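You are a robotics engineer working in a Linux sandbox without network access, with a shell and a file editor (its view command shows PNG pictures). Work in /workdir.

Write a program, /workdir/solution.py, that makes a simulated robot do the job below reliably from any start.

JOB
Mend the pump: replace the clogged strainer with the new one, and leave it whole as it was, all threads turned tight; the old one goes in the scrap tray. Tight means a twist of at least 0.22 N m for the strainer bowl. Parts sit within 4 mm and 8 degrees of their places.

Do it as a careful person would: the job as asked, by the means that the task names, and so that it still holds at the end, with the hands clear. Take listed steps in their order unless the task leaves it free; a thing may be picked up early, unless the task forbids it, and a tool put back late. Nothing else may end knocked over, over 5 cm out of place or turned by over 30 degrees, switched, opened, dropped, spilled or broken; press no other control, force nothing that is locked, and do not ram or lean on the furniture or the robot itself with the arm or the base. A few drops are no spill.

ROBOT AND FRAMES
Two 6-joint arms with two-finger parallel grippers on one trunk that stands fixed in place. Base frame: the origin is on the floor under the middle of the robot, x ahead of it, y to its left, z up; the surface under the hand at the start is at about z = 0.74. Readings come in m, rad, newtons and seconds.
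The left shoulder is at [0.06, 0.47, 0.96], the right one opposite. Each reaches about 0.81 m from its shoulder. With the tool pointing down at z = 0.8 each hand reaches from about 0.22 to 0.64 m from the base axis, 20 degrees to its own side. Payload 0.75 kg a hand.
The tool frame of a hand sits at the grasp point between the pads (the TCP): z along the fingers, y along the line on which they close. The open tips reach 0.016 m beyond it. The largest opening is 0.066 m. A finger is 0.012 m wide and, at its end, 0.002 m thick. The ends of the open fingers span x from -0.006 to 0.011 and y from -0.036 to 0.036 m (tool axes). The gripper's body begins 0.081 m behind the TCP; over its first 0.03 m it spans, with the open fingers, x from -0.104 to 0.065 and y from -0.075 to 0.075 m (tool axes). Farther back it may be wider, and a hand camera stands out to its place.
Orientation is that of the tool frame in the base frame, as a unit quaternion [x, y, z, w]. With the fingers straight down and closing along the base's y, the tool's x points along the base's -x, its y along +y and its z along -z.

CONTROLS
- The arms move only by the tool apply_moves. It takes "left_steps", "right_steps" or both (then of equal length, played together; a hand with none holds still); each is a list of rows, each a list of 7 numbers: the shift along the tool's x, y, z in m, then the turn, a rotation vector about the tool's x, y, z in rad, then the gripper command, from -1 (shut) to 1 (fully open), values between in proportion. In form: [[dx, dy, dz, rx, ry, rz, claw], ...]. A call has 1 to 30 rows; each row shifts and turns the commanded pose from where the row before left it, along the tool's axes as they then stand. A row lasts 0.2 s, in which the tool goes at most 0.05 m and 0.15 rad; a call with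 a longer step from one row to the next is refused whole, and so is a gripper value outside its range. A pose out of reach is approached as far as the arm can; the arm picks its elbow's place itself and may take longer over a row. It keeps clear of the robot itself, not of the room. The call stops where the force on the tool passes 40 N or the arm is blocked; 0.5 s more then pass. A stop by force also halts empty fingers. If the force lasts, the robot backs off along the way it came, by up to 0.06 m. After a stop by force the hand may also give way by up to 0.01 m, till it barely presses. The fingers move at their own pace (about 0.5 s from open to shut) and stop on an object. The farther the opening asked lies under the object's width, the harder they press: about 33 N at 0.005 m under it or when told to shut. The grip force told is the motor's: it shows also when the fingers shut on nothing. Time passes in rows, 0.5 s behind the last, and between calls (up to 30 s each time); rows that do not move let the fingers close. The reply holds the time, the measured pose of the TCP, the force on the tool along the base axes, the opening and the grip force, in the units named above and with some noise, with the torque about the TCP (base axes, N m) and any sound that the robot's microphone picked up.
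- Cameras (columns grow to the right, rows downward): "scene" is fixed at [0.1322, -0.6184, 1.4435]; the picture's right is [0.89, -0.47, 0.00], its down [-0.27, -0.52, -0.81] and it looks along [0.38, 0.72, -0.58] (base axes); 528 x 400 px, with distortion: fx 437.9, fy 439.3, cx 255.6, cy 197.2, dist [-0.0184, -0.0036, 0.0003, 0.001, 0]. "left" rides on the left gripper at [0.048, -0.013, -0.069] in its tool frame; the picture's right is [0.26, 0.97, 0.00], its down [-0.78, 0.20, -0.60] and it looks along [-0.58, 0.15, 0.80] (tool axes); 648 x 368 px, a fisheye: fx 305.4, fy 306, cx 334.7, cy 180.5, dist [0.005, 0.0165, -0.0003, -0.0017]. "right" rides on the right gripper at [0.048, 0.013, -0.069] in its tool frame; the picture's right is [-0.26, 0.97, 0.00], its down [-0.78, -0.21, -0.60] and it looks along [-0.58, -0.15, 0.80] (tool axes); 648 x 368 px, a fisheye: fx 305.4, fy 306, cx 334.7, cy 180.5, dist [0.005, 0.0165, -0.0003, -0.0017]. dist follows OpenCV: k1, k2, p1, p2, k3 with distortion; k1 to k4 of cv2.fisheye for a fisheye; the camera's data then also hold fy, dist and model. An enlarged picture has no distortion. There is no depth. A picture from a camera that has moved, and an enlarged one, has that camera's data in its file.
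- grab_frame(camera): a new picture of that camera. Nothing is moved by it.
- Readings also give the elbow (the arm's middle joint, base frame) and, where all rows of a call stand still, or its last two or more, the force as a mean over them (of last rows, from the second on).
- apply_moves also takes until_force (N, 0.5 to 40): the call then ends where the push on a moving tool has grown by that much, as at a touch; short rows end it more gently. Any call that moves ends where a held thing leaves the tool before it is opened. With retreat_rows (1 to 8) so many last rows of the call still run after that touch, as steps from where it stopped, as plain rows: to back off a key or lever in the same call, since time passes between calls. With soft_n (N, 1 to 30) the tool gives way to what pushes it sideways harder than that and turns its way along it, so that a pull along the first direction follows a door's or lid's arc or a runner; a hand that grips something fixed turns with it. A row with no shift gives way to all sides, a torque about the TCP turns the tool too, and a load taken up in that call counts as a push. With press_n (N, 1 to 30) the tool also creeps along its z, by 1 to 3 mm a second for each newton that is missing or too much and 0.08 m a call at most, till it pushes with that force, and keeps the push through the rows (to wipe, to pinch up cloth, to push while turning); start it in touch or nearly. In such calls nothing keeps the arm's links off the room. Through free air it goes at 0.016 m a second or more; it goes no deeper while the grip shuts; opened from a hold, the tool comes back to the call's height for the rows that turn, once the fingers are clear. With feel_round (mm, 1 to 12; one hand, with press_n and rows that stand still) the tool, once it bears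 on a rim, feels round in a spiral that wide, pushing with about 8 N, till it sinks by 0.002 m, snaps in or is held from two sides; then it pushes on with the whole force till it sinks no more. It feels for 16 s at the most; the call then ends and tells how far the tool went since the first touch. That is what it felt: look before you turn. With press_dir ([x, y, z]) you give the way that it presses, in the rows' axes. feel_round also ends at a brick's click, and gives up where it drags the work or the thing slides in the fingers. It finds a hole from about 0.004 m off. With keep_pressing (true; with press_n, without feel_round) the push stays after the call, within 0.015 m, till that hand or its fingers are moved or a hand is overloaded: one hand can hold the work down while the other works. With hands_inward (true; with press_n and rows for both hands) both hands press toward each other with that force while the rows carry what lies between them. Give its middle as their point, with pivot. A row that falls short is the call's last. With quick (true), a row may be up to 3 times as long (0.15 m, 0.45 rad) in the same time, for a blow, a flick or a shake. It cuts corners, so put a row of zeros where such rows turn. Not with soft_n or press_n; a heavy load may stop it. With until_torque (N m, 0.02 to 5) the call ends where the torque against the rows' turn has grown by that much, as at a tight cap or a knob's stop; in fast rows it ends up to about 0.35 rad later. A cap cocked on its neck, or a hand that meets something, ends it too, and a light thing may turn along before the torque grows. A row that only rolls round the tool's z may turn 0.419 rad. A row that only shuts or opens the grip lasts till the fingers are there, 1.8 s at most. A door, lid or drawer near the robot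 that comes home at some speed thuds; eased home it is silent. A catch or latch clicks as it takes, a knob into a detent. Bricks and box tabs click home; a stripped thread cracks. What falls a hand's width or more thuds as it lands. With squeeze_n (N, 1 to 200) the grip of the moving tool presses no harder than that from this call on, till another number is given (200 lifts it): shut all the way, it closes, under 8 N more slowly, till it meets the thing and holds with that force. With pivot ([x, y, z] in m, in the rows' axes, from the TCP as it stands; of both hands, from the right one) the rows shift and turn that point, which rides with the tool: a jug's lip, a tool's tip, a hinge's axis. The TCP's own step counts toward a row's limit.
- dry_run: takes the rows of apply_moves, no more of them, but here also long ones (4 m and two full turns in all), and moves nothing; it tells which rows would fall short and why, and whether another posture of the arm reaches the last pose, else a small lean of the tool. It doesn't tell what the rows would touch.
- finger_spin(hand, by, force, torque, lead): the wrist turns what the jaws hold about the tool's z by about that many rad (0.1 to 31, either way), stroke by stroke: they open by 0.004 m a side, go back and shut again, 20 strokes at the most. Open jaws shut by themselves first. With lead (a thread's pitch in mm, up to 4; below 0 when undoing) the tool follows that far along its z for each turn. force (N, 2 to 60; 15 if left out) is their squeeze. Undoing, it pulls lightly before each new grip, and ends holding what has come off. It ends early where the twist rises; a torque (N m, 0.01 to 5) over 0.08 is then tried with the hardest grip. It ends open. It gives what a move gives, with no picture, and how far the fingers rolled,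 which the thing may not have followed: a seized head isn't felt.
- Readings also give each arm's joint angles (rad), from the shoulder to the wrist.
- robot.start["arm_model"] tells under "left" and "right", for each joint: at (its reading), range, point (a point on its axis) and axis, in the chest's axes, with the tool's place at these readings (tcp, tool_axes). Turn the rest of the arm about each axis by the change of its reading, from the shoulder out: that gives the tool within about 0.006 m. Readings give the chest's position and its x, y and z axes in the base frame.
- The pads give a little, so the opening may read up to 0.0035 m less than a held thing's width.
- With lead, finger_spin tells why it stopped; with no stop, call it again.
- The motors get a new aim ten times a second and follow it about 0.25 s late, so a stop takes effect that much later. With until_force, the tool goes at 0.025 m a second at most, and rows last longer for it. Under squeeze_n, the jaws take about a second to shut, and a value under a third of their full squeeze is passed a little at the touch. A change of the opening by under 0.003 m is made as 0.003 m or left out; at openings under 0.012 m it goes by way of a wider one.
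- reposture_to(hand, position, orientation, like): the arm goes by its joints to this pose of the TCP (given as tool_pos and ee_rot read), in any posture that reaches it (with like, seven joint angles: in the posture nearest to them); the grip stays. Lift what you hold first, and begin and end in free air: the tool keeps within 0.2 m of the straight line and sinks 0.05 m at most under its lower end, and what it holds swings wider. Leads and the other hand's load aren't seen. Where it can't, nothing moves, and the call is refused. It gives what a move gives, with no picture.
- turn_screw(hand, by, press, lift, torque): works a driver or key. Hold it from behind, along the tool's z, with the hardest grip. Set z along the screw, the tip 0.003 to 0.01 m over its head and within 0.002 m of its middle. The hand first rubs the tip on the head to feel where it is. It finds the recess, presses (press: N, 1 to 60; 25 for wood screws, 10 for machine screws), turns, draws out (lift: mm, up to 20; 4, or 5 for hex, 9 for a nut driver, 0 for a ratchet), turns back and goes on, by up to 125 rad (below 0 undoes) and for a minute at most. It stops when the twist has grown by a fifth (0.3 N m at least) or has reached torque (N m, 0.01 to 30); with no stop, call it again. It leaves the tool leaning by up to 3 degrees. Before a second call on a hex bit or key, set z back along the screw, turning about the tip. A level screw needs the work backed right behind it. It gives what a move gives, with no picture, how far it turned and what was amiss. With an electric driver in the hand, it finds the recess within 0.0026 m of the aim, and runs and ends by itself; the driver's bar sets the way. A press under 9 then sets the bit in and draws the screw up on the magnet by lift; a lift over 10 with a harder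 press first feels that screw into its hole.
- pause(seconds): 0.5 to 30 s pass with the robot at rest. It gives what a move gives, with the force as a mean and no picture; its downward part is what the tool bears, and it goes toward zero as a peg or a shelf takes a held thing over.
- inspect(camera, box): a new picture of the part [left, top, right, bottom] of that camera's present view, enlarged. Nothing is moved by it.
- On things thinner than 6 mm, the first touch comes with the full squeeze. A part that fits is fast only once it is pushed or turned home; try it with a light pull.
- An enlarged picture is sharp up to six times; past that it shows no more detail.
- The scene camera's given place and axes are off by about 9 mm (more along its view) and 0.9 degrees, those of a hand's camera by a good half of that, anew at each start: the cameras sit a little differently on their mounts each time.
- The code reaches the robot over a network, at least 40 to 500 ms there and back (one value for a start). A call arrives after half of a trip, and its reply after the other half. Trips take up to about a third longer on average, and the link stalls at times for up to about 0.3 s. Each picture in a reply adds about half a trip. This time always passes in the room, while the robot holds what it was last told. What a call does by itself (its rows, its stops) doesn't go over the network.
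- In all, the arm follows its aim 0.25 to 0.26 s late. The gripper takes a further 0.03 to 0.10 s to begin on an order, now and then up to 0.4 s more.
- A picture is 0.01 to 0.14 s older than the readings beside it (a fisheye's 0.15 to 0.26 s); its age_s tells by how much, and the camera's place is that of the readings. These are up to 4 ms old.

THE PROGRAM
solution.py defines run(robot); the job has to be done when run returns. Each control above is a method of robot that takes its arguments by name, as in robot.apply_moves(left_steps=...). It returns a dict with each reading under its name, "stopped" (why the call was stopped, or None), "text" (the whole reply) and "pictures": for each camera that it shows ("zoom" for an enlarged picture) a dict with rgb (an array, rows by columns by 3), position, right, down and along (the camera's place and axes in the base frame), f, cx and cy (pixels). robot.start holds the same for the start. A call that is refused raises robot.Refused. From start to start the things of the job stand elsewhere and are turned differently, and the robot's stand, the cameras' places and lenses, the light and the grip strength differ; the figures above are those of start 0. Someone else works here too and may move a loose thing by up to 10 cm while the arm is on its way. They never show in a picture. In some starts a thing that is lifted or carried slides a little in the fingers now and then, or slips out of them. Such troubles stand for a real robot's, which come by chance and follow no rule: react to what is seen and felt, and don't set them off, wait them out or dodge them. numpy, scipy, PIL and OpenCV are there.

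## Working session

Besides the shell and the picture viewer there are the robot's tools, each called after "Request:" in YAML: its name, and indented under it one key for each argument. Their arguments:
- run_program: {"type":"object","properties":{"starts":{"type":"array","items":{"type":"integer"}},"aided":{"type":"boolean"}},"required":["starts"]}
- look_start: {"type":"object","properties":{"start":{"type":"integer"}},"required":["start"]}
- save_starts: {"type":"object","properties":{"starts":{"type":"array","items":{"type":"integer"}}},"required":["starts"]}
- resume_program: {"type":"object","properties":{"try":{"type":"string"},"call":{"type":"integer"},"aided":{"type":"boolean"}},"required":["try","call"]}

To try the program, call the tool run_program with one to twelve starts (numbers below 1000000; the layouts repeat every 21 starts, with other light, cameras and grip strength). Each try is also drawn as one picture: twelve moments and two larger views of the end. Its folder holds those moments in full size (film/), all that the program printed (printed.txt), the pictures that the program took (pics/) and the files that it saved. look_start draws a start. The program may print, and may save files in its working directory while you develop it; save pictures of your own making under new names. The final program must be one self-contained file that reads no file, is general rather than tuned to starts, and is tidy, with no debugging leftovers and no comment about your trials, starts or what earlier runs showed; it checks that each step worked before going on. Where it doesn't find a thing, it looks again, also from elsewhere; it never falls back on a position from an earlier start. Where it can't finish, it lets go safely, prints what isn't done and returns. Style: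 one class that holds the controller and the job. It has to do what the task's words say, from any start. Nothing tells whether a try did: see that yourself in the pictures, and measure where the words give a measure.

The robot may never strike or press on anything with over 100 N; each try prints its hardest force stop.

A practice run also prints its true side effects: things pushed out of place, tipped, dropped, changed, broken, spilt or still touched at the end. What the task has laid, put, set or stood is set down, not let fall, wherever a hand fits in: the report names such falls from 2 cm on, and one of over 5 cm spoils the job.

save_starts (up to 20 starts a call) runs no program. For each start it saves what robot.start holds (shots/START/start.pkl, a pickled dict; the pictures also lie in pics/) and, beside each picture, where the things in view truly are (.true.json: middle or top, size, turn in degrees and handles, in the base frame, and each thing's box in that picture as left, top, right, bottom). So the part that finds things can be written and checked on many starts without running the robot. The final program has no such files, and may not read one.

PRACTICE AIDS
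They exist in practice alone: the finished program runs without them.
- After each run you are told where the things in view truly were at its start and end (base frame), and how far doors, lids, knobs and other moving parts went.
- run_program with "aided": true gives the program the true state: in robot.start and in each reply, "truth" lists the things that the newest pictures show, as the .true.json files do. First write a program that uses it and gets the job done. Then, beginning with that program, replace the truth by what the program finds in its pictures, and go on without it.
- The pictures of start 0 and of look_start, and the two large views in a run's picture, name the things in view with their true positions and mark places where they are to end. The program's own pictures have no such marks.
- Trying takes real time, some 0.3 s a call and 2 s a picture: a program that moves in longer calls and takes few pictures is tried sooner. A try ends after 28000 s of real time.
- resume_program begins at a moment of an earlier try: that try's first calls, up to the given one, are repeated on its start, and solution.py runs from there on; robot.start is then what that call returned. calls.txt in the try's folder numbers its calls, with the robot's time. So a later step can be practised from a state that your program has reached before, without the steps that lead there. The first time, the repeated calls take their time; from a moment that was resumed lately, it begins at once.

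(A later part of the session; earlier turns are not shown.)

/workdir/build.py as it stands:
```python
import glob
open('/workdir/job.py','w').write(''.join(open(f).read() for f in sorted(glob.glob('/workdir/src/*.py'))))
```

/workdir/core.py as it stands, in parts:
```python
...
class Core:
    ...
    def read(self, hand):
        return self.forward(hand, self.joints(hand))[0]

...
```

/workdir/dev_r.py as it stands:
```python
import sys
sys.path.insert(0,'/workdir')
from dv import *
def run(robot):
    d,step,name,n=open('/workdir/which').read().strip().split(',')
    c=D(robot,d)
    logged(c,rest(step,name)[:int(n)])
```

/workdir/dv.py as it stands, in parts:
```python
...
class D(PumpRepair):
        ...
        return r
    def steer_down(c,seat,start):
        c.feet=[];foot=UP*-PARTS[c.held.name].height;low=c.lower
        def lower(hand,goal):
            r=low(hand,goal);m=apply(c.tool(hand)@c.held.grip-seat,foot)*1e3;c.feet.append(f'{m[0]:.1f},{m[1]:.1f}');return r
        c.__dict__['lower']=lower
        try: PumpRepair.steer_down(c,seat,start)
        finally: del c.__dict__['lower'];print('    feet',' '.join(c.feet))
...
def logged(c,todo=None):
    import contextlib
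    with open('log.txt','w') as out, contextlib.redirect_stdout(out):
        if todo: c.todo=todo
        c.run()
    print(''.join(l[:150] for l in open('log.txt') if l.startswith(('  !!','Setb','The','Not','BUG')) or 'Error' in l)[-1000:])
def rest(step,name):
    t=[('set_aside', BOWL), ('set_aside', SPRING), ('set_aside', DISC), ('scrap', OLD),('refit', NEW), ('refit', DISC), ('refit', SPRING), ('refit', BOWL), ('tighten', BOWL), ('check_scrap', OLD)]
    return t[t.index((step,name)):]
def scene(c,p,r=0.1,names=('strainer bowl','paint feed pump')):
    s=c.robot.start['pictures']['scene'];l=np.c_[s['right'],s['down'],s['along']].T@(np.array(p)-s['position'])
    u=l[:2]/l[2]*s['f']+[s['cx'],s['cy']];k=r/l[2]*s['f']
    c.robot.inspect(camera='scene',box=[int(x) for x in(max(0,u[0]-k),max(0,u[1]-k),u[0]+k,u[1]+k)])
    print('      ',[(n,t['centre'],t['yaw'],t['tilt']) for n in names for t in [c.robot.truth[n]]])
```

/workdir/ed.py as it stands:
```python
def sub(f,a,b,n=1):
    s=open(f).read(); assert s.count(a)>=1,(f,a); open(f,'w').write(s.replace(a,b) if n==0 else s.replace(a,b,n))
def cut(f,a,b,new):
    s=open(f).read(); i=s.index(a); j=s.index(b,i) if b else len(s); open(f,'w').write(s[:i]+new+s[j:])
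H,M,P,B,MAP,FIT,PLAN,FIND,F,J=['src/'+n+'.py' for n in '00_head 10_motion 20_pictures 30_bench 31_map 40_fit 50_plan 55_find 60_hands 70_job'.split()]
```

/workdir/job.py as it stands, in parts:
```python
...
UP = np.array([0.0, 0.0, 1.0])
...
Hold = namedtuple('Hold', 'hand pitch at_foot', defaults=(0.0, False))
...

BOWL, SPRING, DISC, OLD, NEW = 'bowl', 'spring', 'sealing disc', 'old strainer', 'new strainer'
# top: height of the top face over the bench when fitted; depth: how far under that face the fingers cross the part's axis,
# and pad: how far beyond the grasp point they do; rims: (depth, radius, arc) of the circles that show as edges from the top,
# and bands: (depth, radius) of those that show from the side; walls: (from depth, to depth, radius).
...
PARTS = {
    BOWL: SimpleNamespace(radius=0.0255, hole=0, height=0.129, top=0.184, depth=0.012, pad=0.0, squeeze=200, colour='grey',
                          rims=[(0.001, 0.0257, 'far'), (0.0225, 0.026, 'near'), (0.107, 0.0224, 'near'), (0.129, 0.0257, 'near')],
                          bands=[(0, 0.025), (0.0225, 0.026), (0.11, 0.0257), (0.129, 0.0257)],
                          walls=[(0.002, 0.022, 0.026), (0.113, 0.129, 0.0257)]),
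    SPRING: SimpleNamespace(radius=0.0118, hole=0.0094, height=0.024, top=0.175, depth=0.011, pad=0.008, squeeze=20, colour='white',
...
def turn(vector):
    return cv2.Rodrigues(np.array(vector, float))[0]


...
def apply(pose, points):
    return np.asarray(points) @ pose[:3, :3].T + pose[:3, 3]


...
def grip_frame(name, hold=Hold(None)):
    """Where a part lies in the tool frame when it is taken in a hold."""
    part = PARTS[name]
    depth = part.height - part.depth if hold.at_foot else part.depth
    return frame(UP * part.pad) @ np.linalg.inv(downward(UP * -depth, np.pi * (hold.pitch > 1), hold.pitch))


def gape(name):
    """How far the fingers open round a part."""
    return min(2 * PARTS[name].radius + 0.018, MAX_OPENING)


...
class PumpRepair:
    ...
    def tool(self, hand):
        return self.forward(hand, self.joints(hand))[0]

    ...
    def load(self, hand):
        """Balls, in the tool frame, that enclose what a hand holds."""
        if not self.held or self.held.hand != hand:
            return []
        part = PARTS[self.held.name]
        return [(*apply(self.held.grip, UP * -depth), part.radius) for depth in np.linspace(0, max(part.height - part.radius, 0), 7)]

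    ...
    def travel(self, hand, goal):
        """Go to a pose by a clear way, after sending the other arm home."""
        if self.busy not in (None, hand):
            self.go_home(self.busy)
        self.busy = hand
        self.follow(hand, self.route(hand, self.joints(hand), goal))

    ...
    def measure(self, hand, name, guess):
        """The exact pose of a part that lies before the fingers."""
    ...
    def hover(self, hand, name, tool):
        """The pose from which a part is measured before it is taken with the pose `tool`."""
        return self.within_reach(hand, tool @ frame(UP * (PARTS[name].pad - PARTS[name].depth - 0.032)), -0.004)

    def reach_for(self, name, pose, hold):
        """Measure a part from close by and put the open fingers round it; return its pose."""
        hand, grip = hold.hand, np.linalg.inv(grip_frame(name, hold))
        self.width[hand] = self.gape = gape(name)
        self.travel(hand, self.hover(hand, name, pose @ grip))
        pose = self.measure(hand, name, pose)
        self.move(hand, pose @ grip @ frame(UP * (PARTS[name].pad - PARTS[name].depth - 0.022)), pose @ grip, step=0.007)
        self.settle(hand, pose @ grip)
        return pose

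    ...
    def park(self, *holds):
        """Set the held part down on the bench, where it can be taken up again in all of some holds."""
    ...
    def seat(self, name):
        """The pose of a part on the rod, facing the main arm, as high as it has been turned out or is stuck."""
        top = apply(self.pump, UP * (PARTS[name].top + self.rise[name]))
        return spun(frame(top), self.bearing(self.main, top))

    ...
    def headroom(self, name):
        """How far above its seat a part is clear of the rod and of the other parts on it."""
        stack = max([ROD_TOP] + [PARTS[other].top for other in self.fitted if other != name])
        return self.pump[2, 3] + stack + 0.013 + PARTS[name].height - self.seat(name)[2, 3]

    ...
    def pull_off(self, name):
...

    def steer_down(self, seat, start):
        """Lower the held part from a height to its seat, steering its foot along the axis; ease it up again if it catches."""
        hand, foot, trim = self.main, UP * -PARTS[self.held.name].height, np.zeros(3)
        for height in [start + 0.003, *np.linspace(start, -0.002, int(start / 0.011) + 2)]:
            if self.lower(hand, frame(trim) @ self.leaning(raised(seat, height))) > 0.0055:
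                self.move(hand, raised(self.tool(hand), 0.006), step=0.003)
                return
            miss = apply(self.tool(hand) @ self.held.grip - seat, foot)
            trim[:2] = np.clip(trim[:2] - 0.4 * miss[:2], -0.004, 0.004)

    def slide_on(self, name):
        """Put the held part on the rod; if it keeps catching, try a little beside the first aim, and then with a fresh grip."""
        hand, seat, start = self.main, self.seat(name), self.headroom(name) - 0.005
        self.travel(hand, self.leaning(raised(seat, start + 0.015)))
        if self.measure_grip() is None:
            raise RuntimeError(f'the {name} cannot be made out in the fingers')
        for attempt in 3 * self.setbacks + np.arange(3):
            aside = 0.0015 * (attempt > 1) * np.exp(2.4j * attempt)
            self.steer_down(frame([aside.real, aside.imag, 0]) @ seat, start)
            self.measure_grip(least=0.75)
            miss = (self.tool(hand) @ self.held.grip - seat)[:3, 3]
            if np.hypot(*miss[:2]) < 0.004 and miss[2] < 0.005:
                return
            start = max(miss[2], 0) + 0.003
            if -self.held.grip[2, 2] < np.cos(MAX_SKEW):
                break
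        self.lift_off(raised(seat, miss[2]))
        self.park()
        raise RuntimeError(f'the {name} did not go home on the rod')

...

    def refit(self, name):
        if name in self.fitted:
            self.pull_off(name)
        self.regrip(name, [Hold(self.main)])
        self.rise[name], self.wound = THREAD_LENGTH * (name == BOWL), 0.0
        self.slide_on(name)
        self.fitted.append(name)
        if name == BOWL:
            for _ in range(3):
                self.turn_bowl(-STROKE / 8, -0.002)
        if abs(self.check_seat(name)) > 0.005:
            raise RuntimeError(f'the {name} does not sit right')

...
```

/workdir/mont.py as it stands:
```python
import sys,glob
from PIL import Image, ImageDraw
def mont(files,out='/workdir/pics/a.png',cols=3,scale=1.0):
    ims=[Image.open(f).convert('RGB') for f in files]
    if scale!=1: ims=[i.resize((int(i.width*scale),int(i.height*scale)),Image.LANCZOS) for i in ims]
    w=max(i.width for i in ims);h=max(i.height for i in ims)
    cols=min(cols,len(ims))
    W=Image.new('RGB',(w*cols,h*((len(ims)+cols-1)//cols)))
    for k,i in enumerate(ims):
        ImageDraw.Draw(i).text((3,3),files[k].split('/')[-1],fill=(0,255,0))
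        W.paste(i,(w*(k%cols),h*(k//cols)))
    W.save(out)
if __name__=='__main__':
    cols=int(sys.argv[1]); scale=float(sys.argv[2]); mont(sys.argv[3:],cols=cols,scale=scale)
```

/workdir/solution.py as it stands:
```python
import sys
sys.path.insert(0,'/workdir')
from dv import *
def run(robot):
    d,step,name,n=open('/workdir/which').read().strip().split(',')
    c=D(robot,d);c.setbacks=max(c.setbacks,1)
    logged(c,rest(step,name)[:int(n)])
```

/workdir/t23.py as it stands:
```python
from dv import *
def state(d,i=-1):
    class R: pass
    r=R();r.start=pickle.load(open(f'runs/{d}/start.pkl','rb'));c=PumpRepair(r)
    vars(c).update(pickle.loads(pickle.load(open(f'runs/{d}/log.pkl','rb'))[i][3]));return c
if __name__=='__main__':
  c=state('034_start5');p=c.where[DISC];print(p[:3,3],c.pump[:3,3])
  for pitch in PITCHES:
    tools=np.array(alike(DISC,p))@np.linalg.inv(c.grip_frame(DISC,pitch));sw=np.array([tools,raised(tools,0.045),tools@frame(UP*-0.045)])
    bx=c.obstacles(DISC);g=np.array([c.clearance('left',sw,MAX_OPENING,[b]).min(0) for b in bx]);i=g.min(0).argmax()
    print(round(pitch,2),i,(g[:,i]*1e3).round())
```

```bash
cd /workdir && grep -v "top \|move err" runs/060_start65/log.txt | sed -n '/too near/,$p' | cut -c1-170 | head -90
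```

```text
Setback: the bowl is too near the spring.
[481] t=1266 recover 
[482] t=1269 move_away bowl
[482] t=1269 locate bowl left
    lying bowl 0.80 [356.41  99.04 765.5 ] head 140 ([0.359, 0.099, 0.766], -131.0, 90)
    lying bowl 0.78 [357.41  98.04 765.5 ] head 140 ([0.359, 0.099, 0.766], -131.0, 90)
[501] t=1342 pick bowl Hold(hand='left', pitch=-1.57, at_foot=False)
    fit#7 bowl q=0.41 c=0.89 d=[-1.6 -0.8 -8.1] [-0.  0.] true[-45.2  34.8 -34.1] tilt 90
[511] t=1368 set_aside bowl
[511] t=1368 put [0.448, 0.48, 0.766] bench
    fit#8 bowl q=0.43 c=0.65 d=[ 1.9  1.2 -3.9] [ 1.9 -0.2] true[ 18.6  44.9 -32.4] tilt 88
    fit#9 bowl q=0.50 c=0.50 d=[ 4.2  0.8 -3.8] [-1.3 -0.2] true[ 18.3  45.2 -42.1] tilt 88
    fit#10 bowl q=0.24 c=0.23 d=[ 3.1 -0.4 -3.4] [-2.7  0.1] true[ 17.4  46.1 -55.2] tilt 88
    fit#11 bowl q=0.29 c=0.53 d=[ 5.7 -0.7 -1.8] [-4.6  0.1] true[ 17.4  46.7 -36.1] tilt 88
    fit#12 bowl q=0.25 c=0.49 d=[-1.1 -0.  -3.8] [4.5 0. ] true[ 17.5  45.4 -41.6] tilt 88
    fit#13 bowl q=0.40 c=0.96 d=[-2.5 -0.4 -3.1] [ 0.  -1.3] true[ 19.3  44.4 -36.9] tilt 90
Setback: the bowl is not where it should be.
[524] t=1397 recover 
[526] t=1402 locate bowl
    lying bowl 0.80 [421.  433.  765.5] head 61 ([0.427, 0.433, 0.766], 151.0, 90)
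    lying bowl 0.76 [421.  433.  765.5] head 61 ([0.427, 0.433, 0.766], 151.0, 90)
[545] t=1475 move_away bowl
[545] t=1475 locate bowl left
    lying bowl 0.79 [421.  434.  765.5] head 61 ([0.427, 0.433, 0.766], 151.0, 90)
    lying bowl 0.76 [421.  434.  765.5] head 62 ([0.427, 0.433, 0.766], 151.0, 90)
[563] t=1550 pick bowl Hold(hand='left', pitch=-0.75, at_foot=False)
    fit#14 bowl q=0.86 c=0.97 d=[ 0.5  0.6 -0.9] [0.1 0.5] true[ 24.6  56.8 -32. ] tilt 90
[574] t=1584 set_aside bowl
[574] t=1584 put [0.336, 0.44, 0.869] bench
    fit#15 bowl q=0.94 c=0.96 d=[-0.7  0.5  0.6] [ 0.8 -0. ] true[-6.  -2.4 -1.4] tilt 1
    fit#16 bowl q=0.80 c=0.97 d=[ 6.9 -1.8  0.1] [ 0. -0.] true[-5.9 -0.8 -1.8] tilt 0
[586] t=1610 refit spring
[586] t=1610 locate spring left
    lying spring 0.43 [363.5  170.21 751.8 ] head 160 ([0.368, 0.177, 0.752], -104.0, 90)
    lying spring 0.57 [365.5  176.21 751.8 ] head 171 ([0.368, 0.177, 0.752], -104.0, 90)
[604] t=1658 pick spring Hold(hand='left', pitch=-1.1, at_foot=False)
    fit#17 spring q=0.59 c=0.20 d=[-0.9 -0.  -2.1] [-0.  -0.1] true[-12.3   0.8 -16.1] tilt 90
[616] t=1688 put [0.442, 0.286, 0.752] bench
    fit#18 spring q=0.66 c=0.14 d=[-3.8  0.9 -4.1] [0.1 0. ] true[ -8.1  -0.3 -18.4] tilt 90
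    fit#19 spring q=0.68 c=0.14 d=[ 5.1  0.1 -7.6] [ 1.5 -0. ] true[ -4.9   0.9 -21.4] tilt 90
    fit#20 spring q=0.38 c=0.09 d=[ 6.4 -0.3 -7. ] [-1.5 -0. ] true[ -5.2   0.2 -32.1] tilt 90
    fit#21 spring q=0.79 c=0.20 d=[ 4.5  0.1 -2.3] [ 1.7 -0. ] true[ -8.7  -1.4 -17.6] tilt 90
    fit#22 spring q=0.56 c=0.12 d=[-2.3  1.4 -5.1] [-0. -0.] true[ -7.3   0.9 -22.8] tilt 90
    fit#23 spring q=0.52 c=0.18 d=[-0.9  5.2  1.8] [-0.  -1.9] true[ -9.5  -1.4 -20. ] tilt 90
[627] t=1708 locate spring left
    lying spring 0.38 [423.68 280.97 751.8 ] head 34 ([0.427, 0.279, 0.752], -57.0, 90)
    lying spring 0.50 [423.68 279.97 751.8 ] head 38 ([0.427, 0.279, 0.752], -57.0, 90)
[646] t=1761 pick spring Hold(hand='left', pitch=-0.75, at_foot=False)
    fit#24 spring q=0.69 c=0.22 d=[0.5 0.9 1. ] [0.  2.7] true[-14.1  -6.3 -16.7] tilt 90
[658] t=1793 put [0.432, 0.28, 0.764] bench
    fit#25 spring q=0.57 c=0.34 d=[-6.  -0.5  3.6] [-0.3 -0. ] true[-9.2 -1.  -0.3] tilt 4
    fit#26 spring q=0.47 c=0.10 d=[-5.3 -0.2  3.1] [ 0.3 -0. ] true[ -9.6  -1.6 -12.8] tilt 4
    fit#27 spring q=0.22 c=0.06 d=[ 3.7  0.8 -1.7] [-0.4 -0. ] true[-16.7  -7.2 -29.6] tilt 4
    fit#28 spring q=0.54 c=0.27 d=[-5.6 -0.5  4.3] [ 0.2 -0. ] true[-10.3  -1.7  -5.6] tilt 4
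    fit#29 spring q=0.52 c=0.25 d=[-5.3 -0.6  8.1] [ 0.9 -0. ] true[-8.6 -0.4 -4. ] tilt 4
      lag 4.9
    fit#30 spring q=0.84 c=0.55 d=[-3.3  2.   1.1] [0. 0.] true[-8.2 -1.1 -0.8] tilt 0
[671] t=1821 locate spring left
[675] t=1833 pick spring Hold(hand='left', pitch=0.0, at_foot=False)
    fit#31 spring q=0.03 c=0.00 d=[ 5. -4.  0.] [-0.  0.] true[ 8.6 47.6  0. ] tilt 0
Setback: the spring is not where it should be.
[679] t=1843 recover 
[681] t=1846 locate spring
[688] t=1862 refit spring
[688] t=1862 locate spring left
[691] t=1868 pick spring Hold(hand='left', pitch=0.45, at_foot=False)
    fit#32 spring q=0.88 c=0.42 d=[-2.   0.   0.1] [0. 0.] true[-4.2  1.9  0.1] tilt 0
[702] t=1894 put [0.432, 0.28, 0.764] bench
    fit#33 spring q=0.61 c=0.66 d=[ 2.7  0.6 -3.4] [ 2.4 -0. ] true[-3.2  1.4 -3. ] tilt 1
    fit#34 spring q=0.52 c=0.75 d=[3.9 0.7 7.9] [ 2.5 -0. ] true[-2.3  1.8 -3.7] tilt 1
    fit#35 spring q=0.35 c=0.24 d=[4.  0.3 8.2] [0.2 0. ] true[ -2.1   1.4 -15.4] tilt 1
    fit#36 spring q=0.64 c=0.69 d=[5.6 1.  3.8] [-2.  -0.1] true[ 0.1  2.5 -4. ] tilt 1
    fit#37 spring q=0.52 c=0.20 d=[3.7 0.1 3.8] [ 2. -0.] true[-3.1  1.  -2.1] tilt 1
    fit#38 spring q=0.70 c=0.49 d=[ 4.2 -2.1 -1.2] [-0. -0.] true[-2.5  1.7 -3.1] tilt 0
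[715] t=1921 locate spring left
[719] t=1935 pick spring Hold(hand='left', pitch=0.0, at_foot=False)
    fit#39 spring q=0.82 c=0.54 d=[1.  0.1 0.1] [-0. -0.] true[-5.1  0.9  0.1] tilt 0
[727] t=1954 slide_on spring
    fit#40 spring q=0.73 c=0.59 d=[-0.5  1.3 -4.4] [-1.5 -0. ] true[-0.5  0.1 -5.2] tilt 1
    fit#41 spring q=0.76 c=0.58 d=[-0.6  0.7  8.2] [-0.2 -0. ] true[-1.2 -0.2 -4.6] tilt 1
    fit#42 spring q=0.66 c=0.42 d=[4. 2. 8.] [1.5 0. ] true[  3.3  -1.9 -16.8] tilt 1
    fit#43 spring q=0.52 c=0.48 d=[-2.2  0.1  5.6] [-0.3 -0. ] true[-1.8 -0.5 -1.9] tilt 1
    fit#44 spring q=0.64 c=0.61 d=[0.4 0.8 2.7] [-1.8  0. ] true[-0.6 -0.5 -5.1] tilt 1
    feet 2.0,-0.8 2.4,0.2 1.1,-0.4 1.6,-0.8 0.1,-0.7
    fit#45 spring q=0.75 c=0.57 d=[ 0.1  1.1 -0. ] [ 0.3 -0. ] true[-1.5  0.  -5.6] tilt 2
    fit#46 spring q=0.58 c=0.51 d=[1.8 0.8 8.5] [1.4 0. ] true[-0.5 -1.2 -9.1] tilt 2
    fit#47 spring q=0.58 c=0.26 d=[0.3 1.4 0.5] [ 0. -0.] true[ -1.2   0.1 -29. ] tilt 2
    fit#48 spring q=0.63 c=0.46 d=[1.5 1.5 5.9] [-1.3  0. ] true[ 0.6 -1.2 -7. ] tilt 2
    fit#49 spring q=0.60 c=0.58 d=[2.5 1.1 4.9] [-1.6  0. ] true[-0.5 -0.8 -7.2] tilt 2
    fit#50 spring q=0.87 c=0.74 d=[-1.5 -0.2 -0.8] [-0. -0.] true[-2.   0.3 -2.6] tilt 0
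```

```bash
cd /workdir && grep -v "top " runs/060_start65/log.txt | sed -n '/refit bowl/,/did not go home/p' | cut -c1-170 | head -40
```

```text
[742] t=1986 refit bowl
[742] t=1986 locate bowl left
[746] t=1999 pick bowl Hold(hand='left', pitch=0.0, at_foot=False)
    fit#51 bowl q=0.76 c=0.97 d=[ 0.2 -0.3 -0.5] [ 0. -0.] true[-5.8 -0.1 -0.5] tilt 0
      move err [-3.71 -2.01 -3.33] F=[-0.8, 1.2, -3.4]
[755] t=2018 slide_on bowl
    fit#52 bowl q=0.98 c=0.97 d=[0.6 0.4 0.1] [0.2 0.1] true[-2.8  0.8 -3.2] tilt 2
      move err [ 0.84  0.98 -6.3 ] F=[1.0, -0.7, -3.4]
      move err [ 3.25  1.15 -0.4 ] F=[2.4, -1.8, -1.9]
      move err [ 4.84 -1.24  6.61] F=[2.5, -1.4, 0.7]
      move err [ 5.2  -1.53  8.24] F=[10.0, -7.5, 5.7]
      lag 7.2
    feet 2.1,-0.5 0.4,2.3 1.9,-0.4 1.8,0.5 -0.4,-0.5 2.1,-0.9 -0.2,-0.7 1.1,-0.1 1.2,-1.0 -1.2,0.9 1.9,1.3 0.3,-2.5 5.0,-2.8
    fit#53 bowl q=0.98 c=0.97 d=[0.5 0.5 0. ] [1.5 0.1] true[-4.1  0.6 -2.4] tilt 2
      move err [ 3.22 -0.04 -0.3 ] F=[2.5, -1.0, -3.2]
      move err [ 6.82 -0.74  6.44] F=[4.2, -2.9, 1.9]
      move err [ 6.53 -0.53  7.4 ] F=[14.7, -11.8, 8.5]
      lag 6.4
    feet 2.7,-0.6 3.3,-1.0 2.8,0.1 7.0,-1.3
    fit#54 bowl q=0.94 c=0.97 d=[ 1.   0.2 -0.2] [2.8 0. ] true[-2.6 -0.6 -2.7] tilt 1
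      move err [5.6  0.71 6.35] F=[3.8, -2.3, 4.7]
      move err [5.19 0.18 7.35] F=[0.3, 0.8, 1.4]
      lag 6.4
    feet 4.1,0.6 2.4,1.9 6.0,-1.3
    fit#55 bowl q=0.99 c=0.97 d=[ 0.9  0.1 -0.1] [2.6 0. ] true[-2.8 -1.3 -2.5] tilt 1
[793] t=2095 put [0.432, 0.28, 0.869] bench
    fit#56 bowl q=0.97 c=0.97 d=[0.1 0.1 0.1] [0.4 0. ] true[-5.1 -0.1 -1.9] tilt 2
    fit#57 bowl q=0.75 c=0.97 d=[4.5 2.  0.6] [0. 0.] true[-3.1  0.5 -1.2] tilt 0
Setback: the bowl did not go home on the rod.
[807] t=2121 refit bowl
[807] t=2121 locate bowl left
[810] t=2127 pick bowl Hold(hand='left', pitch=0.0, at_foot=False)
    fit#58 bowl q=0.78 c=0.97 d=[ 0.2 -1.4 -1.2] [ 0. -0.] true[-3.8  0.3 -1.2] tilt 0
      move err [ 3.62 -1.29  1.72] F=[7.7, -4.1, 0.5]
[820] t=2148 slide_on bowl
    fit#59 bowl q=0.92 c=0.97 d=[ 1.1  0.8 -0.1] [ 0.3 -0.3] true[-3.1  0.4 -3. ] tilt 2
      move err [ 1.01 -0.69 -5.14] F=[-0.7, 0.4, -5.0]
      move err [ 0.33 -0.33 -8.61] F=[3.3, -2.5, -3.5]
      move err [ 2.82 -0.77 11.04] F=[9.2, -7.0, 10.7]
      move err [ 2.83 -0.52 11.6 ] F=[-0.1, 0.1, 4.3]
```

```bash
cd /workdir && cat > e3.py <<'E'
from ed import *
sub(F,'''    def steer_down(self, seat, start):
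        """Lower the held part from a height to its seat, steering its foot along the axis; ease it up again if it catches."""
        hand, foot, trim = self.main, UP * -PARTS[self.held.name].height, np.zeros(3)
''','''    def steer_down(self, seat, start, trim):
        """Lower the held part from a height to its seat, trimming the aim to keep its foot on the axis; ease it up if it catches."""
        hand, foot = self.main, UP * -PARTS[self.held.name].height
''')
sub(F,"hand, seat, start = self.main, self.seat(name), self.headroom(name) - 0.005","hand, seat, start, trim = self.main, self.seat(name), self.headroom(name) - 0.005, np.zeros(3)")
sub(F,"@ seat, start)","@ seat, start, trim)")
sub(F,"            start = max(miss[2], 0) + 0.003\n","            start = min(max(miss[2], 0) + 0.02, self.headroom(name))\n")
sub('dv.py',"def steer_down(c,seat,start):","def steer_down(c,seat,start,trim):")
sub('dv.py',"PumpRepair.steer_down(c,seat,start)","PumpRepair.steer_down(c,seat,start,trim)")
E
python3 e3.py && python3 build.py && echo "060_start65,refit,bowl,2" > which && cp dev_r.py solution.py; head -3 runs/060_start65/calls.txt; grep -n "^755 \|^416 " runs/060_start65/calls.txt
```

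```text
1 0.8 s reposture_to
2 1.6 s reposture_to
3 8.3 s apply_moves
416:416 1119.8 s apply_moves
755:755 2017.9 s apply_moves
```

Request:
resume_program:
  try: "060_start65"
  call: 755
  aided: true

```text
start 65: the program ran to its end; ended at 2407 s after 173 calls; force stops 0; side effects: none; picture: runs/061_start65/film.png
truly, at the start (base frame, m): new strainer middle [0.315, 0.12, 0.775], turned -172.0 degrees; sealing disc middle [0.47, 0.15, 0.885], turned -90.0 degrees; strainer bowl middle [0.47, 0.15, 0.86], turned -90.0 degrees; clogged strainer middle [0.47, 0.15, 0.844], turned -90.0 degrees; scrap top [0.411, -0.146, 0.744], turned -57.0 degrees; paint feed pump middle [0.547, 0.265, 0.835], turned -90.0 degrees; scrap tray middle [0.411, -0.146, 0.755], turned -57.0 degrees
truly, at the end (base frame, m): new strainer middle [0.471, 0.15, 0.844], turned 100.0 degrees; spring middle [0.423, 0.2, 0.752], turned 122.0 degrees; strainer bowl middle [0.47, 0.15, 0.86], turned 121.0 degrees; clogged strainer middle [0.407, -0.144, 0.779], turned -65.0 degrees; scrap top [0.411, -0.146, 0.744], turned -57.0 degrees
resume 2017.9 2018.2 slide_on bowl
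Setback: the bowl did not go home on the rod.
The bowl is tight with 0.44 N m and stands 0.0 mm over its seat.
The pump is mended and the old strainer is in the scrap tray.
```

```bash
cd /workdir && grep -v "top " runs/061_start65/log.txt | cut -c1-150 | head -50; ls runs/061_start65/pics | grep png | tr '\n' ' '; R=runs/061_start65; python3 mont.py 5 0.9 $(ls $R/fit*.jpg | head -10)
```

```text
[755] t=2018 refit bowl
[755] t=2018 slide_on bowl
    fit#0 bowl q=0.93 c=0.97 d=[ 2.1  0.5 -6. ] [1.8 0.1] true[-1.4 -0.3 -1.6] tilt 0
      move err [ 1.51 -0.01 -5.42] F=[18.1, -15.6, 7.0]
      move err [ 5.42 -0.52  7.35] F=[3.4, -2.2, 2.6]
      move err [ 5.91 -0.91  7.53] F=[10.2, -9.3, 7.9]
      lag 6.5
    feet 2.3,0.3 1.6,0.0 1.4,0.2 1.3,-0.4 0.6,1.0 1.2,-1.3 0.4,-0.2 -1.2,1.1 2.6,-0.4 0.5,0.4 0.6,-1.0 1.6,-1.0 6.2,-2.0
    fit#1 bowl q=0.93 c=0.97 d=[ 0.7  0.4 -0.2] [1.6 0.1] true[-3.8  0.3 -2.2] tilt 2
      move err [3.29 0.06 2.28] F=[3.4, -2.2, -0.9]
      move err [4.34 0.93 6.92] F=[-4.3, 4.1, 0.0]
      move err [4.88 0.32 7.28] F=[10.6, -7.8, 7.8]
      lag 6.3
    feet 1.1,0.2 1.3,-1.2 2.1,0.6 1.1,0.2 5.0,-0.4
    fit#2 bowl q=0.99 c=0.97 d=[ 0.4  0.2 -0.1] [ 1. -0.] true[-4.5 -0.3 -2.7] tilt 2
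      move err [4.06 0.47 1.78] F=[9.0, -6.6, 3.5]
      move err [4.9  0.39 6.46] F=[9.3, -8.1, 6.6]
      move err [ 4.39 -0.05  6.88] F=[6.8, -5.0, 3.3]
      lag 5.9
    feet 0.3,0.6 2.8,0.1 0.9,0.1 1.1,-0.2 4.2,-0.6
    fit#3 bowl q=0.94 c=0.97 d=[0.1 0.5 0.2] [0.9 0.1] true[-4.3 -0.2 -2.4] tilt 2
[796] t=2105 put [0.432, 0.28, 0.869] bench
    fit#4 bowl q=0.98 c=0.97 d=[ 0.3  0.2 -0.2] [ 0.2 -0.1] true[-5.4 -0.  -2.1] tilt 2
    fit#5 bowl q=0.73 c=0.97 d=[4.  1.4 0.7] [ 0. -0.] true[-3.9  0.2 -1.2] tilt 0
Setback: the bowl did not go home on the rod.
[808] t=2128 recover 
[810] t=2131 refit bowl
[810] t=2131 locate bowl left
[813] t=2138 pick bowl Hold(hand='left', pitch=0.0, at_foot=False)
    fit#6 bowl q=0.73 c=0.97 d=[ 0.1  0.3 -1.5] [-0. -0.] true[-3.9  1.5 -1.5] tilt 0
      move err [ 3.67 -1.48  2.22] F=[7.8, -4.2, 1.4]
      move err [ 3.9  -1.53  2.43] F=[3.4, -1.8, 0.4]
[823] t=2158 slide_on bowl
    fit#7 bowl q=0.94 c=0.97 d=[-0.2 -0.  -0.1] [0.1 0.3] true[-3.2  1.2 -3.9] tilt 2
      move err [ 1.39 -0.46 -6.55] F=[3.9, -3.1, -3.7]
      move err [3.6  0.18 1.88] F=[11.2, -8.3, 4.0]
      move err [ 3.05 -0.11  1.49] F=[5.7, -4.4, 0.2]
      move err [3.83 0.57 2.1 ] F=[2.0, -0.3, -1.4]
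      move err [ 5.27 -1.3   7.56] F=[-1.0, -1.0, -0.6]
      move err [ 5.78 -1.21  8.29] F=[6.2, -4.8, 4.7]
      lag 7.3
    feet 1.0,-0.5 2.7,-0.6 1.0,1.2 2.4,0.9 -0.1,-0.4 0.5,-0.1 2.2,-0.9 0.3,0.6 2.6,-0.5 1.6,-1.8 1.7,0.1 2.8,1.2 6.0,-2.5
    fit#8 bowl q=0.93 c=0.97 d=[0.4 0.3 0.1] [1.8 0.1] true[-3.3 -0.2 -2.1] tilt 1
      move err [ 3.07 -0.35  1.05] F=[12.8, -10.2, 3.5]
      move err [3.03 0.11 1.24] F=[7.4, -4.8, 0.8]
      move err [4.52 0.34 2.33] F=[-2.7, 3.7, -5.0]
    feet 0.1,-1.4 1.7,-0.2 1.7,0.6 0.3,0.9 3.4,-0.2
    fit#9 bowl q=0.94 c=0.97 d=[ 1.5  0.1 -0.4] [1.6 0.4] true[-2.5 -0.  -1.7] tilt 0
    fit#10 bowl q=0.78 c=0.97 d=[ 2.7 -1.2 -0. ] [-0.  0.] true[-4.6 -0.1 -1.8] tilt 0
[858] t=2229 tighten bowl
825_zoom.png 843_zoom.png 852_zoom.png 861_zoom.png 866_zoom.png 868_zoom.png 874_zoom.png 879_zoom.png 882_zoom.png 894_zoom.png 911_zoom.png 918_zoom.png 925_zoom.png 928_zoom.png 993_zoom.png 
```

View /workdir/pics/a.png

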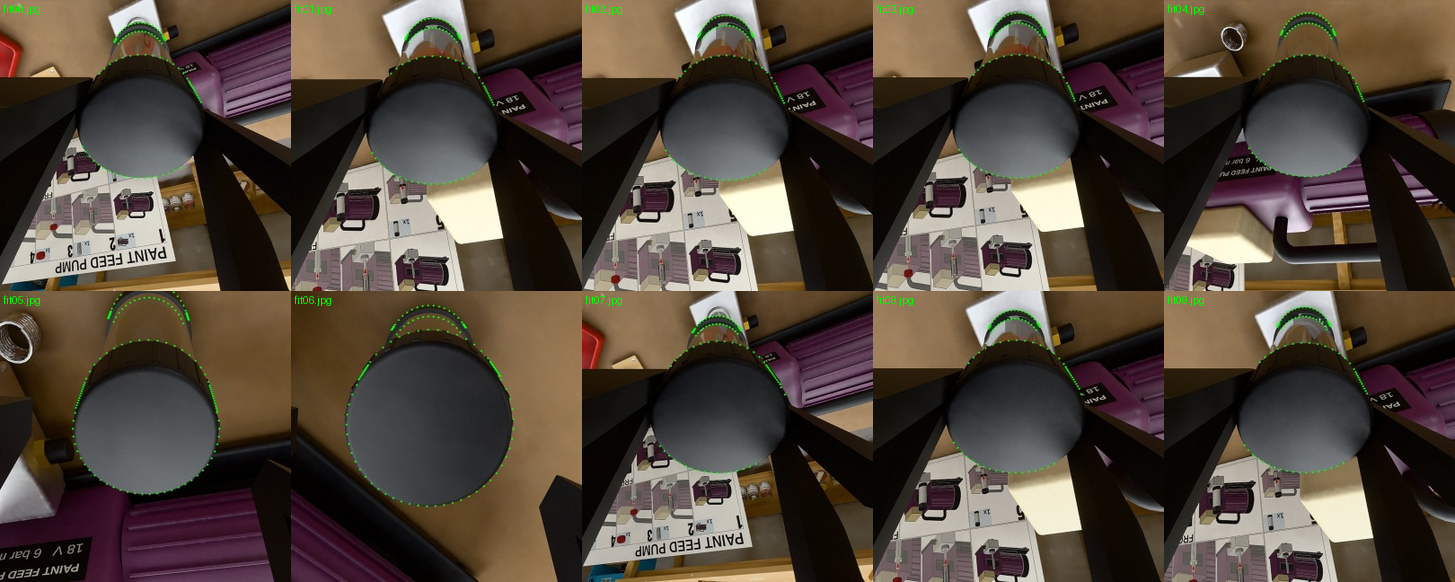

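```bash
cd /workdir && cat > dev_p.py <<'E'
import sys
sys.path.insert(0,'/workdir')
from dv import *
class X(D):
    def tell(c,tag):
        r=c.robot.r.grab_frame(camera='scene');s=[(t['centre'],t['tilt']) for t in r['truth'] if t['name']=='spring']
        print('   ##',tag,s,c.held and (apply(c.tool(c.main)@c.held.grip,UP*-0.129)-c.pump[:3,3])*1e3,c.held and np.degrees(np.arccos((c.tool(c.main)@c.held.grip)[2,2])).round(1))
        scene(c,c.pump[:3,3]+UP*0.16,0.1,())
    def lift_off(c,pose):
        c.tell('before lift');D.lift_off(c,pose);c.tell('after lift');raise SystemExit
def run(robot):
    c=X(robot,'060_start65');c.todo=rest('refit',BOWL)
    try: c.refit(BOWL)
    except SystemExit: pass
E
grep -n "^79[0-9] \|^80[0-3] " runs/061_start65/calls.txt | tr '\n' ';'; ls runs/061_start65/film; python3 - <<'E'
import json,glob
for f in sorted(glob.glob('/workdir/runs/061_start65/pics/*.json'))[:8]: print(f[-22:],list(json.load(open(f)))[:14])
E
```

```text
790:790 2090.9 s apply_moves;791:791 2093.3 s apply_moves;792:792 2095.1 s apply_moves;793:793 2097.0 s apply_moves;794:794 2098.1 s pause;795:795 2098.2 s inspect;796:796 2104.6 s apply_moves;797:797 2111.3 s apply_moves;798:798 2115.4 s apply_moves;799:799 2116.5 s pause;800:800 2116.6 s inspect;801:801 2118.0 s pause;802:802 2118.1 s inspect;803:803 2120.4 s apply_moves;00_907s.png
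01_1025s.png
02_1082s.png
03_1201s.png
04_1333s.png
05_1487s.png
06_1570s.png
07_1747s.png
08_1943s.png
09_2154s.png
10_2270s.png
11_2407s.png
t65/pics/825_zoom.json ['position', 'right', 'down', 'along', 'f', 'cx', 'cy', 'age_s']
t65/pics/843_zoom.json ['position', 'right', 'down', 'along', 'f', 'cx', 'cy', 'age_s']
t65/pics/852_zoom.json ['position', 'right', 'down', 'along', 'f', 'cx', 'cy', 'age_s']
t65/pics/861_zoom.json ['position', 'right', 'down', 'along', 'f', 'cx', 'cy', 'age_s']
t65/pics/866_zoom.json ['position', 'right', 'down', 'along', 'f', 'cx', 'cy', 'age_s']
t65/pics/868_zoom.json ['position', 'right', 'down', 'along', 'f', 'cx', 'cy', 'age_s']
t65/pics/874_zoom.json ['position', 'right', 'down', 'along', 'f', 'cx', 'cy', 'age_s']
t65/pics/879_zoom.json ['position', 'right', 'down', 'along', 'f', 'cx', 'cy', 'age_s']
```

```bash
cd /workdir && cat > solution.py <<'E'
import numpy as np
def run(robot):
    s=robot.grab_frame(camera='scene');t=s['truth'];s=s['pictures']['scene']
    l=np.c_[s['right'],s['down'],s['along']].T@(np.array([0.47,0.15,0.92])-s['position']);u=l[:2]/l[2]*s['f']+[s['cx'],s['cy']];k=0.12/l[2]*s['f']
    robot.inspect(camera='scene',box=[int(x) for x in(u[0]-k,u[1]-k,u[0]+k,u[1]+k)])
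    t+=robot.grab_frame(camera='left')['truth']
    print([(x['name'],x['centre'],x['tilt']) for x in t if x['name'] in('spring','strainer bowl','sealing disc')])
E
```

```text
(no output)
```

Request:
resume_program:
  try: "061_start65"
  call: 796
  aided: true

```text
start 65: the program ran to its end; ended at 2104 s after 3 calls; force stops 1, the hardest at 40 N; side effects: fp bowl is still touched; picture: runs/062_start65/film.png
truly, at the start (base frame, m): new strainer middle [0.315, 0.12, 0.775], turned -172.0 degrees; sealing disc middle [0.47, 0.15, 0.885], turned -90.0 degrees; strainer bowl middle [0.47, 0.15, 0.86], turned -90.0 degrees; clogged strainer middle [0.47, 0.15, 0.844], turned -90.0 degrees; scrap top [0.411, -0.146, 0.744], turned -57.0 degrees; paint feed pump middle [0.547, 0.265, 0.835], turned -90.0 degrees; scrap tray middle [0.411, -0.146, 0.755], turned -57.0 degrees
truly, at the end (base frame, m): new strainer middle [0.47, 0.15, 0.844], turned 98.0 degrees; sealing disc middle [0.47, 0.151, 0.885], turned -81.0 degrees; spring middle [0.423, 0.2, 0.752], turned 122.0 degrees; strainer bowl middle [0.468, 0.153, 1.053], turned -171.0 degrees; clogged strainer middle [0.407, -0.144, 0.779], turned -65.0 degrees; scrap top [0.411, -0.146, 0.744], turned -57.0 degrees; paint feed pump middle [0.547, 0.265, 0.835], turned -90.0 degrees
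[('spring', [0.423, 0.2, 0.752], 0), ('strainer bowl', [0.468, 0.153, 1.053], 6), ('sealing disc', [0.47, 0.151, 0.885], 180), ('spring', [0.423, 0.2, 0.752], 0), ('strainer bowl', [0.468, 0.153, 1.053], 6)]
```

```bash
cd /workdir && cat >> solution.py <<'E'
    print(robot.start['time_s'],robot.start['left_tool_pos'],robot.start.get('stopped'),robot.start['text'][:200])
E
python3 - <<'E'
from t23 import *
for e in pickle.load(open('runs/061_start65/log.pkl','rb')):
    if e[1] in(755,796):
        s=pickle.loads(e[3]);print(e[:3],s['command']['left'][:3,3]*1e3,s['pump'][:3,3]*1e3,s['fitted'],s['rise'],s['held'].grip[:3,3]*1e3)
E
sed -n 753,760p runs/061_start65/calls.txt;sed -n 753,760p runs/060_start65/calls.txt; cat runs/062_start65/printed.txt | tail -3 | cut -c1-300
```

```text
(2017.9, 755, 'slide_on bowl') [349.26 436.48 907.37] [468.29 150.49 738.14] ['new strainer', 'sealing disc', 'spring'] {'bowl': 0.009, 'spring': 0.0, 'sealing disc': 0.0, 'old strainer': 0.0, 'new strainer': 0.0} [ -0.4   -0.   -12.19]
(2018.2, 755, 'refit bowl') [349.26 436.48 907.37] [468.29 150.49 738.14] ['new strainer', 'sealing disc', 'spring'] {'bowl': 0.009, 'spring': 0.0, 'sealing disc': 0.0, 'old strainer': 0.0, 'new strainer': 0.0} [ -0.4   -0.   -12.19]
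(2018.2, 755, 'slide_on bowl') [349.26 436.48 907.37] [468.29 150.49 738.14] ['new strainer', 'sealing disc', 'spring'] {'bowl': 0.009, 'spring': 0.0, 'sealing disc': 0.0, 'old strainer': 0.0, 'new strainer': 0.0} [ -0.4   -0.   -12.19]
(2104.6, 796, 'put [0.432, 0.28, 0.869] bench') [ 467.54  147.76 1066.88] [468.29 150.49 738.14] ['new strainer', 'sealing disc', 'spring'] {'bowl': 0.009, 'spring': 0.0, 'sealing disc': 0.0, 'old strainer': 0.0, 'new strainer': 0.0} [-3.53  0.48 -5.88]
753 2014.8 s apply_moves
754 2015.8 s apply_moves
755 2018.2 s apply_moves
756 2025.0 s apply_moves
757 2031.6 s apply_moves
758 2033.0 s apply_moves
759 2034.2 s pause
760 2034.3 s inspect
753 2013.8 s apply_moves
754 2015.5 s apply_moves
755 2017.9 s apply_moves
756 2024.6 s apply_moves
757 2031.2 s apply_moves
758 2032.7 s apply_moves
759 2033.8 s pause
760 2033.9 s inspect
[('spring', [0.423, 0.2, 0.752], 0), ('strainer bowl', [0.468, 0.153, 1.053], 6), ('sealing disc', [0.47, 0.151, 0.885], 180), ('spring', [0.423, 0.2, 0.752], 0), ('strainer bowl', [0.468, 0.153, 1.053], 6)]
```

Request:
resume_program:
  try: "061_start65"
  call: 795
  aided: true

```text
start 65: the program ran to its end; ended at 2098 s after 3 calls; force stops 1, the hardest at 40 N; side effects: fp bowl is still touched; picture: runs/063_start65/film.png
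truly, at the start (base frame, m): new strainer middle [0.315, 0.12, 0.775], turned -172.0 degrees; sealing disc middle [0.47, 0.15, 0.885], turned -90.0 degrees; strainer bowl middle [0.47, 0.15, 0.86], turned -90.0 degrees; clogged strainer middle [0.47, 0.15, 0.844], turned -90.0 degrees; scrap top [0.411, -0.146, 0.744], turned -57.0 degrees; paint feed pump middle [0.547, 0.265, 0.835], turned -90.0 degrees; scrap tray middle [0.411, -0.146, 0.755], turned -57.0 degrees
truly, at the end (base frame, m): new strainer middle [0.47, 0.15, 0.844], turned 98.0 degrees; sealing disc middle [0.471, 0.15, 0.885], turned -80.0 degrees; spring middle [0.423, 0.2, 0.752], turned 122.0 degrees; strainer bowl middle [0.477, 0.145, 0.937], turned -170.0 degrees; clogged strainer middle [0.407, -0.144, 0.779], turned -65.0 degrees; scrap top [0.411, -0.146, 0.744], turned -57.0 degrees; paint feed pump middle [0.547, 0.265, 0.835], turned -90.0 degrees; scrap tray middle [0.411, -0.146, 0.755], turned -57.0 degrees; pump leaflet middle [0.739, -0.115, 0.873], turned -90.0 degrees
[('sealing disc', [0.471, 0.15, 0.885], 178), ('spring', [0.423, 0.2, 0.752], 0), ('strainer bowl', [0.477, 0.145, 0.937], 6), ('sealing disc', [0.471, 0.15, 0.885], 178), ('spring', [0.423, 0.2, 0.752], 0), ('strainer bowl', [0.477, 0.145, 0.937], 6)]
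2097.4 [0.4763, 0.1395, 0.9734] None 1.34 times; it has an f, cx and cy of its own
```

Request:
resume_program:
  try: "060_start65"
  call: 755
  aided: true

```text
start 65: the program ran to its end; ended at 2019 s after 3 calls; force stops 0; side effects: fp bowl is still touched; picture: runs/064_start65/film.png
truly, at the start (base frame, m): new strainer middle [0.315, 0.12, 0.775], turned -172.0 degrees; sealing disc middle [0.47, 0.15, 0.885], turned -90.0 degrees; strainer bowl middle [0.47, 0.15, 0.86], turned -90.0 degrees; clogged strainer middle [0.47, 0.15, 0.844], turned -90.0 degrees; scrap top [0.411, -0.146, 0.744], turned -57.0 degrees; paint feed pump middle [0.547, 0.265, 0.835], turned -90.0 degrees; scrap tray middle [0.411, -0.146, 0.755], turned -57.0 degrees
truly, at the end (base frame, m): new strainer middle [0.47, 0.15, 0.844], turned 98.0 degrees; spring middle [0.423, 0.2, 0.752], turned 122.0 degrees; strainer bowl middle [0.343, 0.433, 0.846], turned -143.0 degrees; clogged strainer middle [0.407, -0.144, 0.779], turned -65.0 degrees; scrap top [0.411, -0.146, 0.744], turned -57.0 degrees; paint feed pump middle [0.547, 0.265, 0.835], turned -90.0 degrees
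[('spring', [0.423, 0.2, 0.752], 0), ('strainer bowl', [0.343, 0.433, 0.846], 1), ('spring', [0.423, 0.2, 0.752], 0), ('strainer bowl', [0.343, 0.433, 0.846], 1)]
2018.2 [0.3417, 0.4343, 0.8994] None time_s: 2018.2
left_tool_pos: [0.3417, 0.4343, 0.8994]
left_ee_rot: [0.078, 0.996, 0.03, 0.032]
left_contact_force: [0.3, 0.7, -3.7]
left_wrist_torque: [-0.01, 0.13, -0.04]
left_opening: 0.0497
left_g
```

```bash
cd /workdir && R=runs/060_start65; python3 mont.py 5 0.8 $R/fit45.jpg $R/fit50.jpg $R/fit52.jpg $R/fit56.jpg $R/fit57.jpg
```

```text
(no output)
```

View /workdir/pics/a.png

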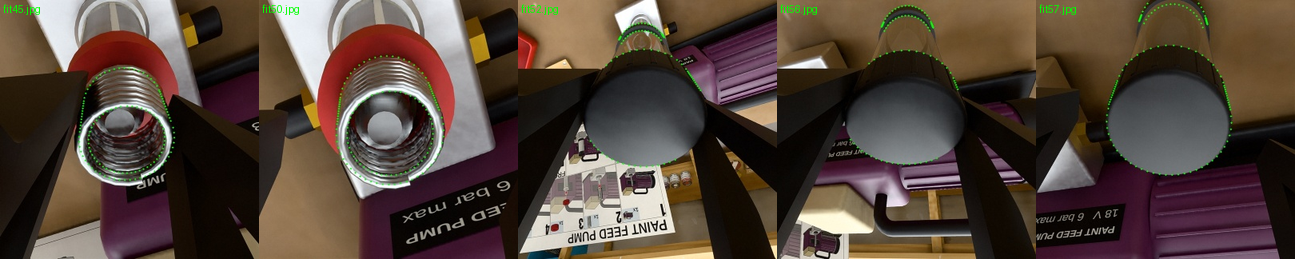

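```bash
cd /workdir && cat > t46.py <<'E'
from t11 import *
import re
rows=[]
for d in sorted(glob.glob('runs/05[457]_start*')):
    L=open(d+'/log.txt').read().split('\n')
    tr=lambda l:np.array([float(x) for x in re.findall(r'true\[(.*?)\]',l)[0].split()])
    a=tr([l for l in L if 'fit#0 ' in l][0])
    i=[k for k,l in enumerate(L) if 'slide_on bowl' in l]
    if not i: continue
    log=pickle.load(open(d+'/log.pkl','rb'));s=pickle.loads([e for e in log if e[2]=='slide_on bowl'][0][3])
    t=pickle.load(open(d+'/fit00.pkl','rb'))[6]
    b=(s['pump'][:2,3]-t['centre'][:2])*1e3
    seg=L[i[0]:];k=[j for j,l in enumerate(seg) if 'feet' in l]
    c_=tr([l for l in seg[k[0]:] if 'fit#' in l][0])
    hand=s['main'];br=np.arctan2(s['pump'][1,3]-0.47*SIDE[hand],s['pump'][0,3]-0.06);R=turn(UP*-br)[:2,:2]
    rows.append([*(R@(c_[:2]-a[:2])),*(R@(c_[:2]-b)),len(k)])
    if len(k)>1: print(d,np.array(rows[-1]))
rows=np.array(rows);np.set_printoptions(precision=2);print(len(rows),rows.mean(0),rows.std(0))
E
python3 t46.py; grep -m1 "fit#0" runs/058_start65/log.txt
```

```text
runs/054_start13 [ 0.27  0.13  0.18 -0.19  2.  ]
runs/054_start32 [-0.82  0.28 -0.43  0.26  2.  ]
runs/055_start36 [0.78 0.46 0.55 0.62 2.  ]
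runs/055_start39 [-0.64  0.   -0.7  -0.12  2.  ]
runs/057_start46 [ 0.05  1.63 -0.02  1.67  2.  ]
runs/057_start53 [-0.43 -0.43 -0.43 -0.49  2.  ]
35 [ 0.01  0.1  -0.06 -0.03  1.17] [0.41 0.44 0.34 0.45 0.38]
    fit#0 bowl q=0.88 c=0.97 d=[ 1.   1.1 -1.1] [ 0. -0.] true[-2.5  0.2 -1.1] tilt 0
```

```bash
cd /workdir && cat > e3.py <<'E'
from ed import *
sub(H,"""BOWL, SPRING, DISC, OLD, NEW = 'bowl', 'spring', 'sealing disc', 'old strainer', 'new strainer'
""","""BOWL, SPRING, DISC, OLD, NEW = 'bowl', 'spring', 'sealing disc', 'old strainer', 'new strainer'
STACK = [NEW, DISC, SPRING, BOWL]
""")
sub(H,"""                     ('refit', NEW), ('refit', DISC), ('refit', SPRING), ('refit', BOWL), ('tighten', BOWL), ('check_scrap', OLD)]""",
"""                     *[('refit', name) for name in STACK], ('tighten', BOWL), ('check_scrap', OLD)]""")
sub(F,"""    def reach_for(self, name, pose, hold):
        \"\"\"Measure a part from close by and put the open fingers round it; return its pose.\"\"\"
        hand, grip = hold.hand, np.linalg.inv(grip_frame(name, hold))
        self.width[hand] = self.gape = gape(name)
        self.travel(hand, self.hover(hand, name, pose @ grip))
        pose = self.measure(hand, name, pose)
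""","""    def visit(self, name, pose, hold):
        \"\"\"Bring the open fingers before a part and measure it; return its pose.\"\"\"
        self.width[hold.hand] = self.gape = gape(name)
        self.travel(hold.hand, self.hover(hold.hand, name, pose @ np.linalg.inv(grip_frame(name, hold))))
        return self.measure(hold.hand, name, pose)

    def reach_for(self, name, pose, hold):
        \"\"\"Put the open fingers round a part; return its pose.\"\"\"
        hand, grip, pose = hold.hand, np.linalg.inv(grip_frame(name, hold)), self.visit(name, pose, hold)
""")
sub(J,"""    def refit(self, name):
        if name in self.fitted:
            self.pull_off(name)
""","""    def check_stack(self, name):
        \"\"\"See that the parts that belong under a part are on the rod, and put back any that have come off.\"\"\"
        if self.fitted:
            self.visit(self.fitted[-1], self.seat(self.fitted[-1]), Hold(self.main))
        for lower in STACK[len(self.fitted):STACK.index(name)]:
            self.refit(lower)

    def refit(self, name):
        if name in self.fitted:
            self.pull_off(name)
        elif self.setbacks and not self.held:
            self.check_stack(name)
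""")
E
python3 e3.py && python3 build.py && cat > solution.py <<'E'
import sys
sys.path.insert(0,'/workdir')
from dv import *
def run(robot):
    c=D(robot,'060_start65');c.park();c.setbacks=1
    logged(c,rest('refit',BOWL))
E
```

```text
(no output)
```

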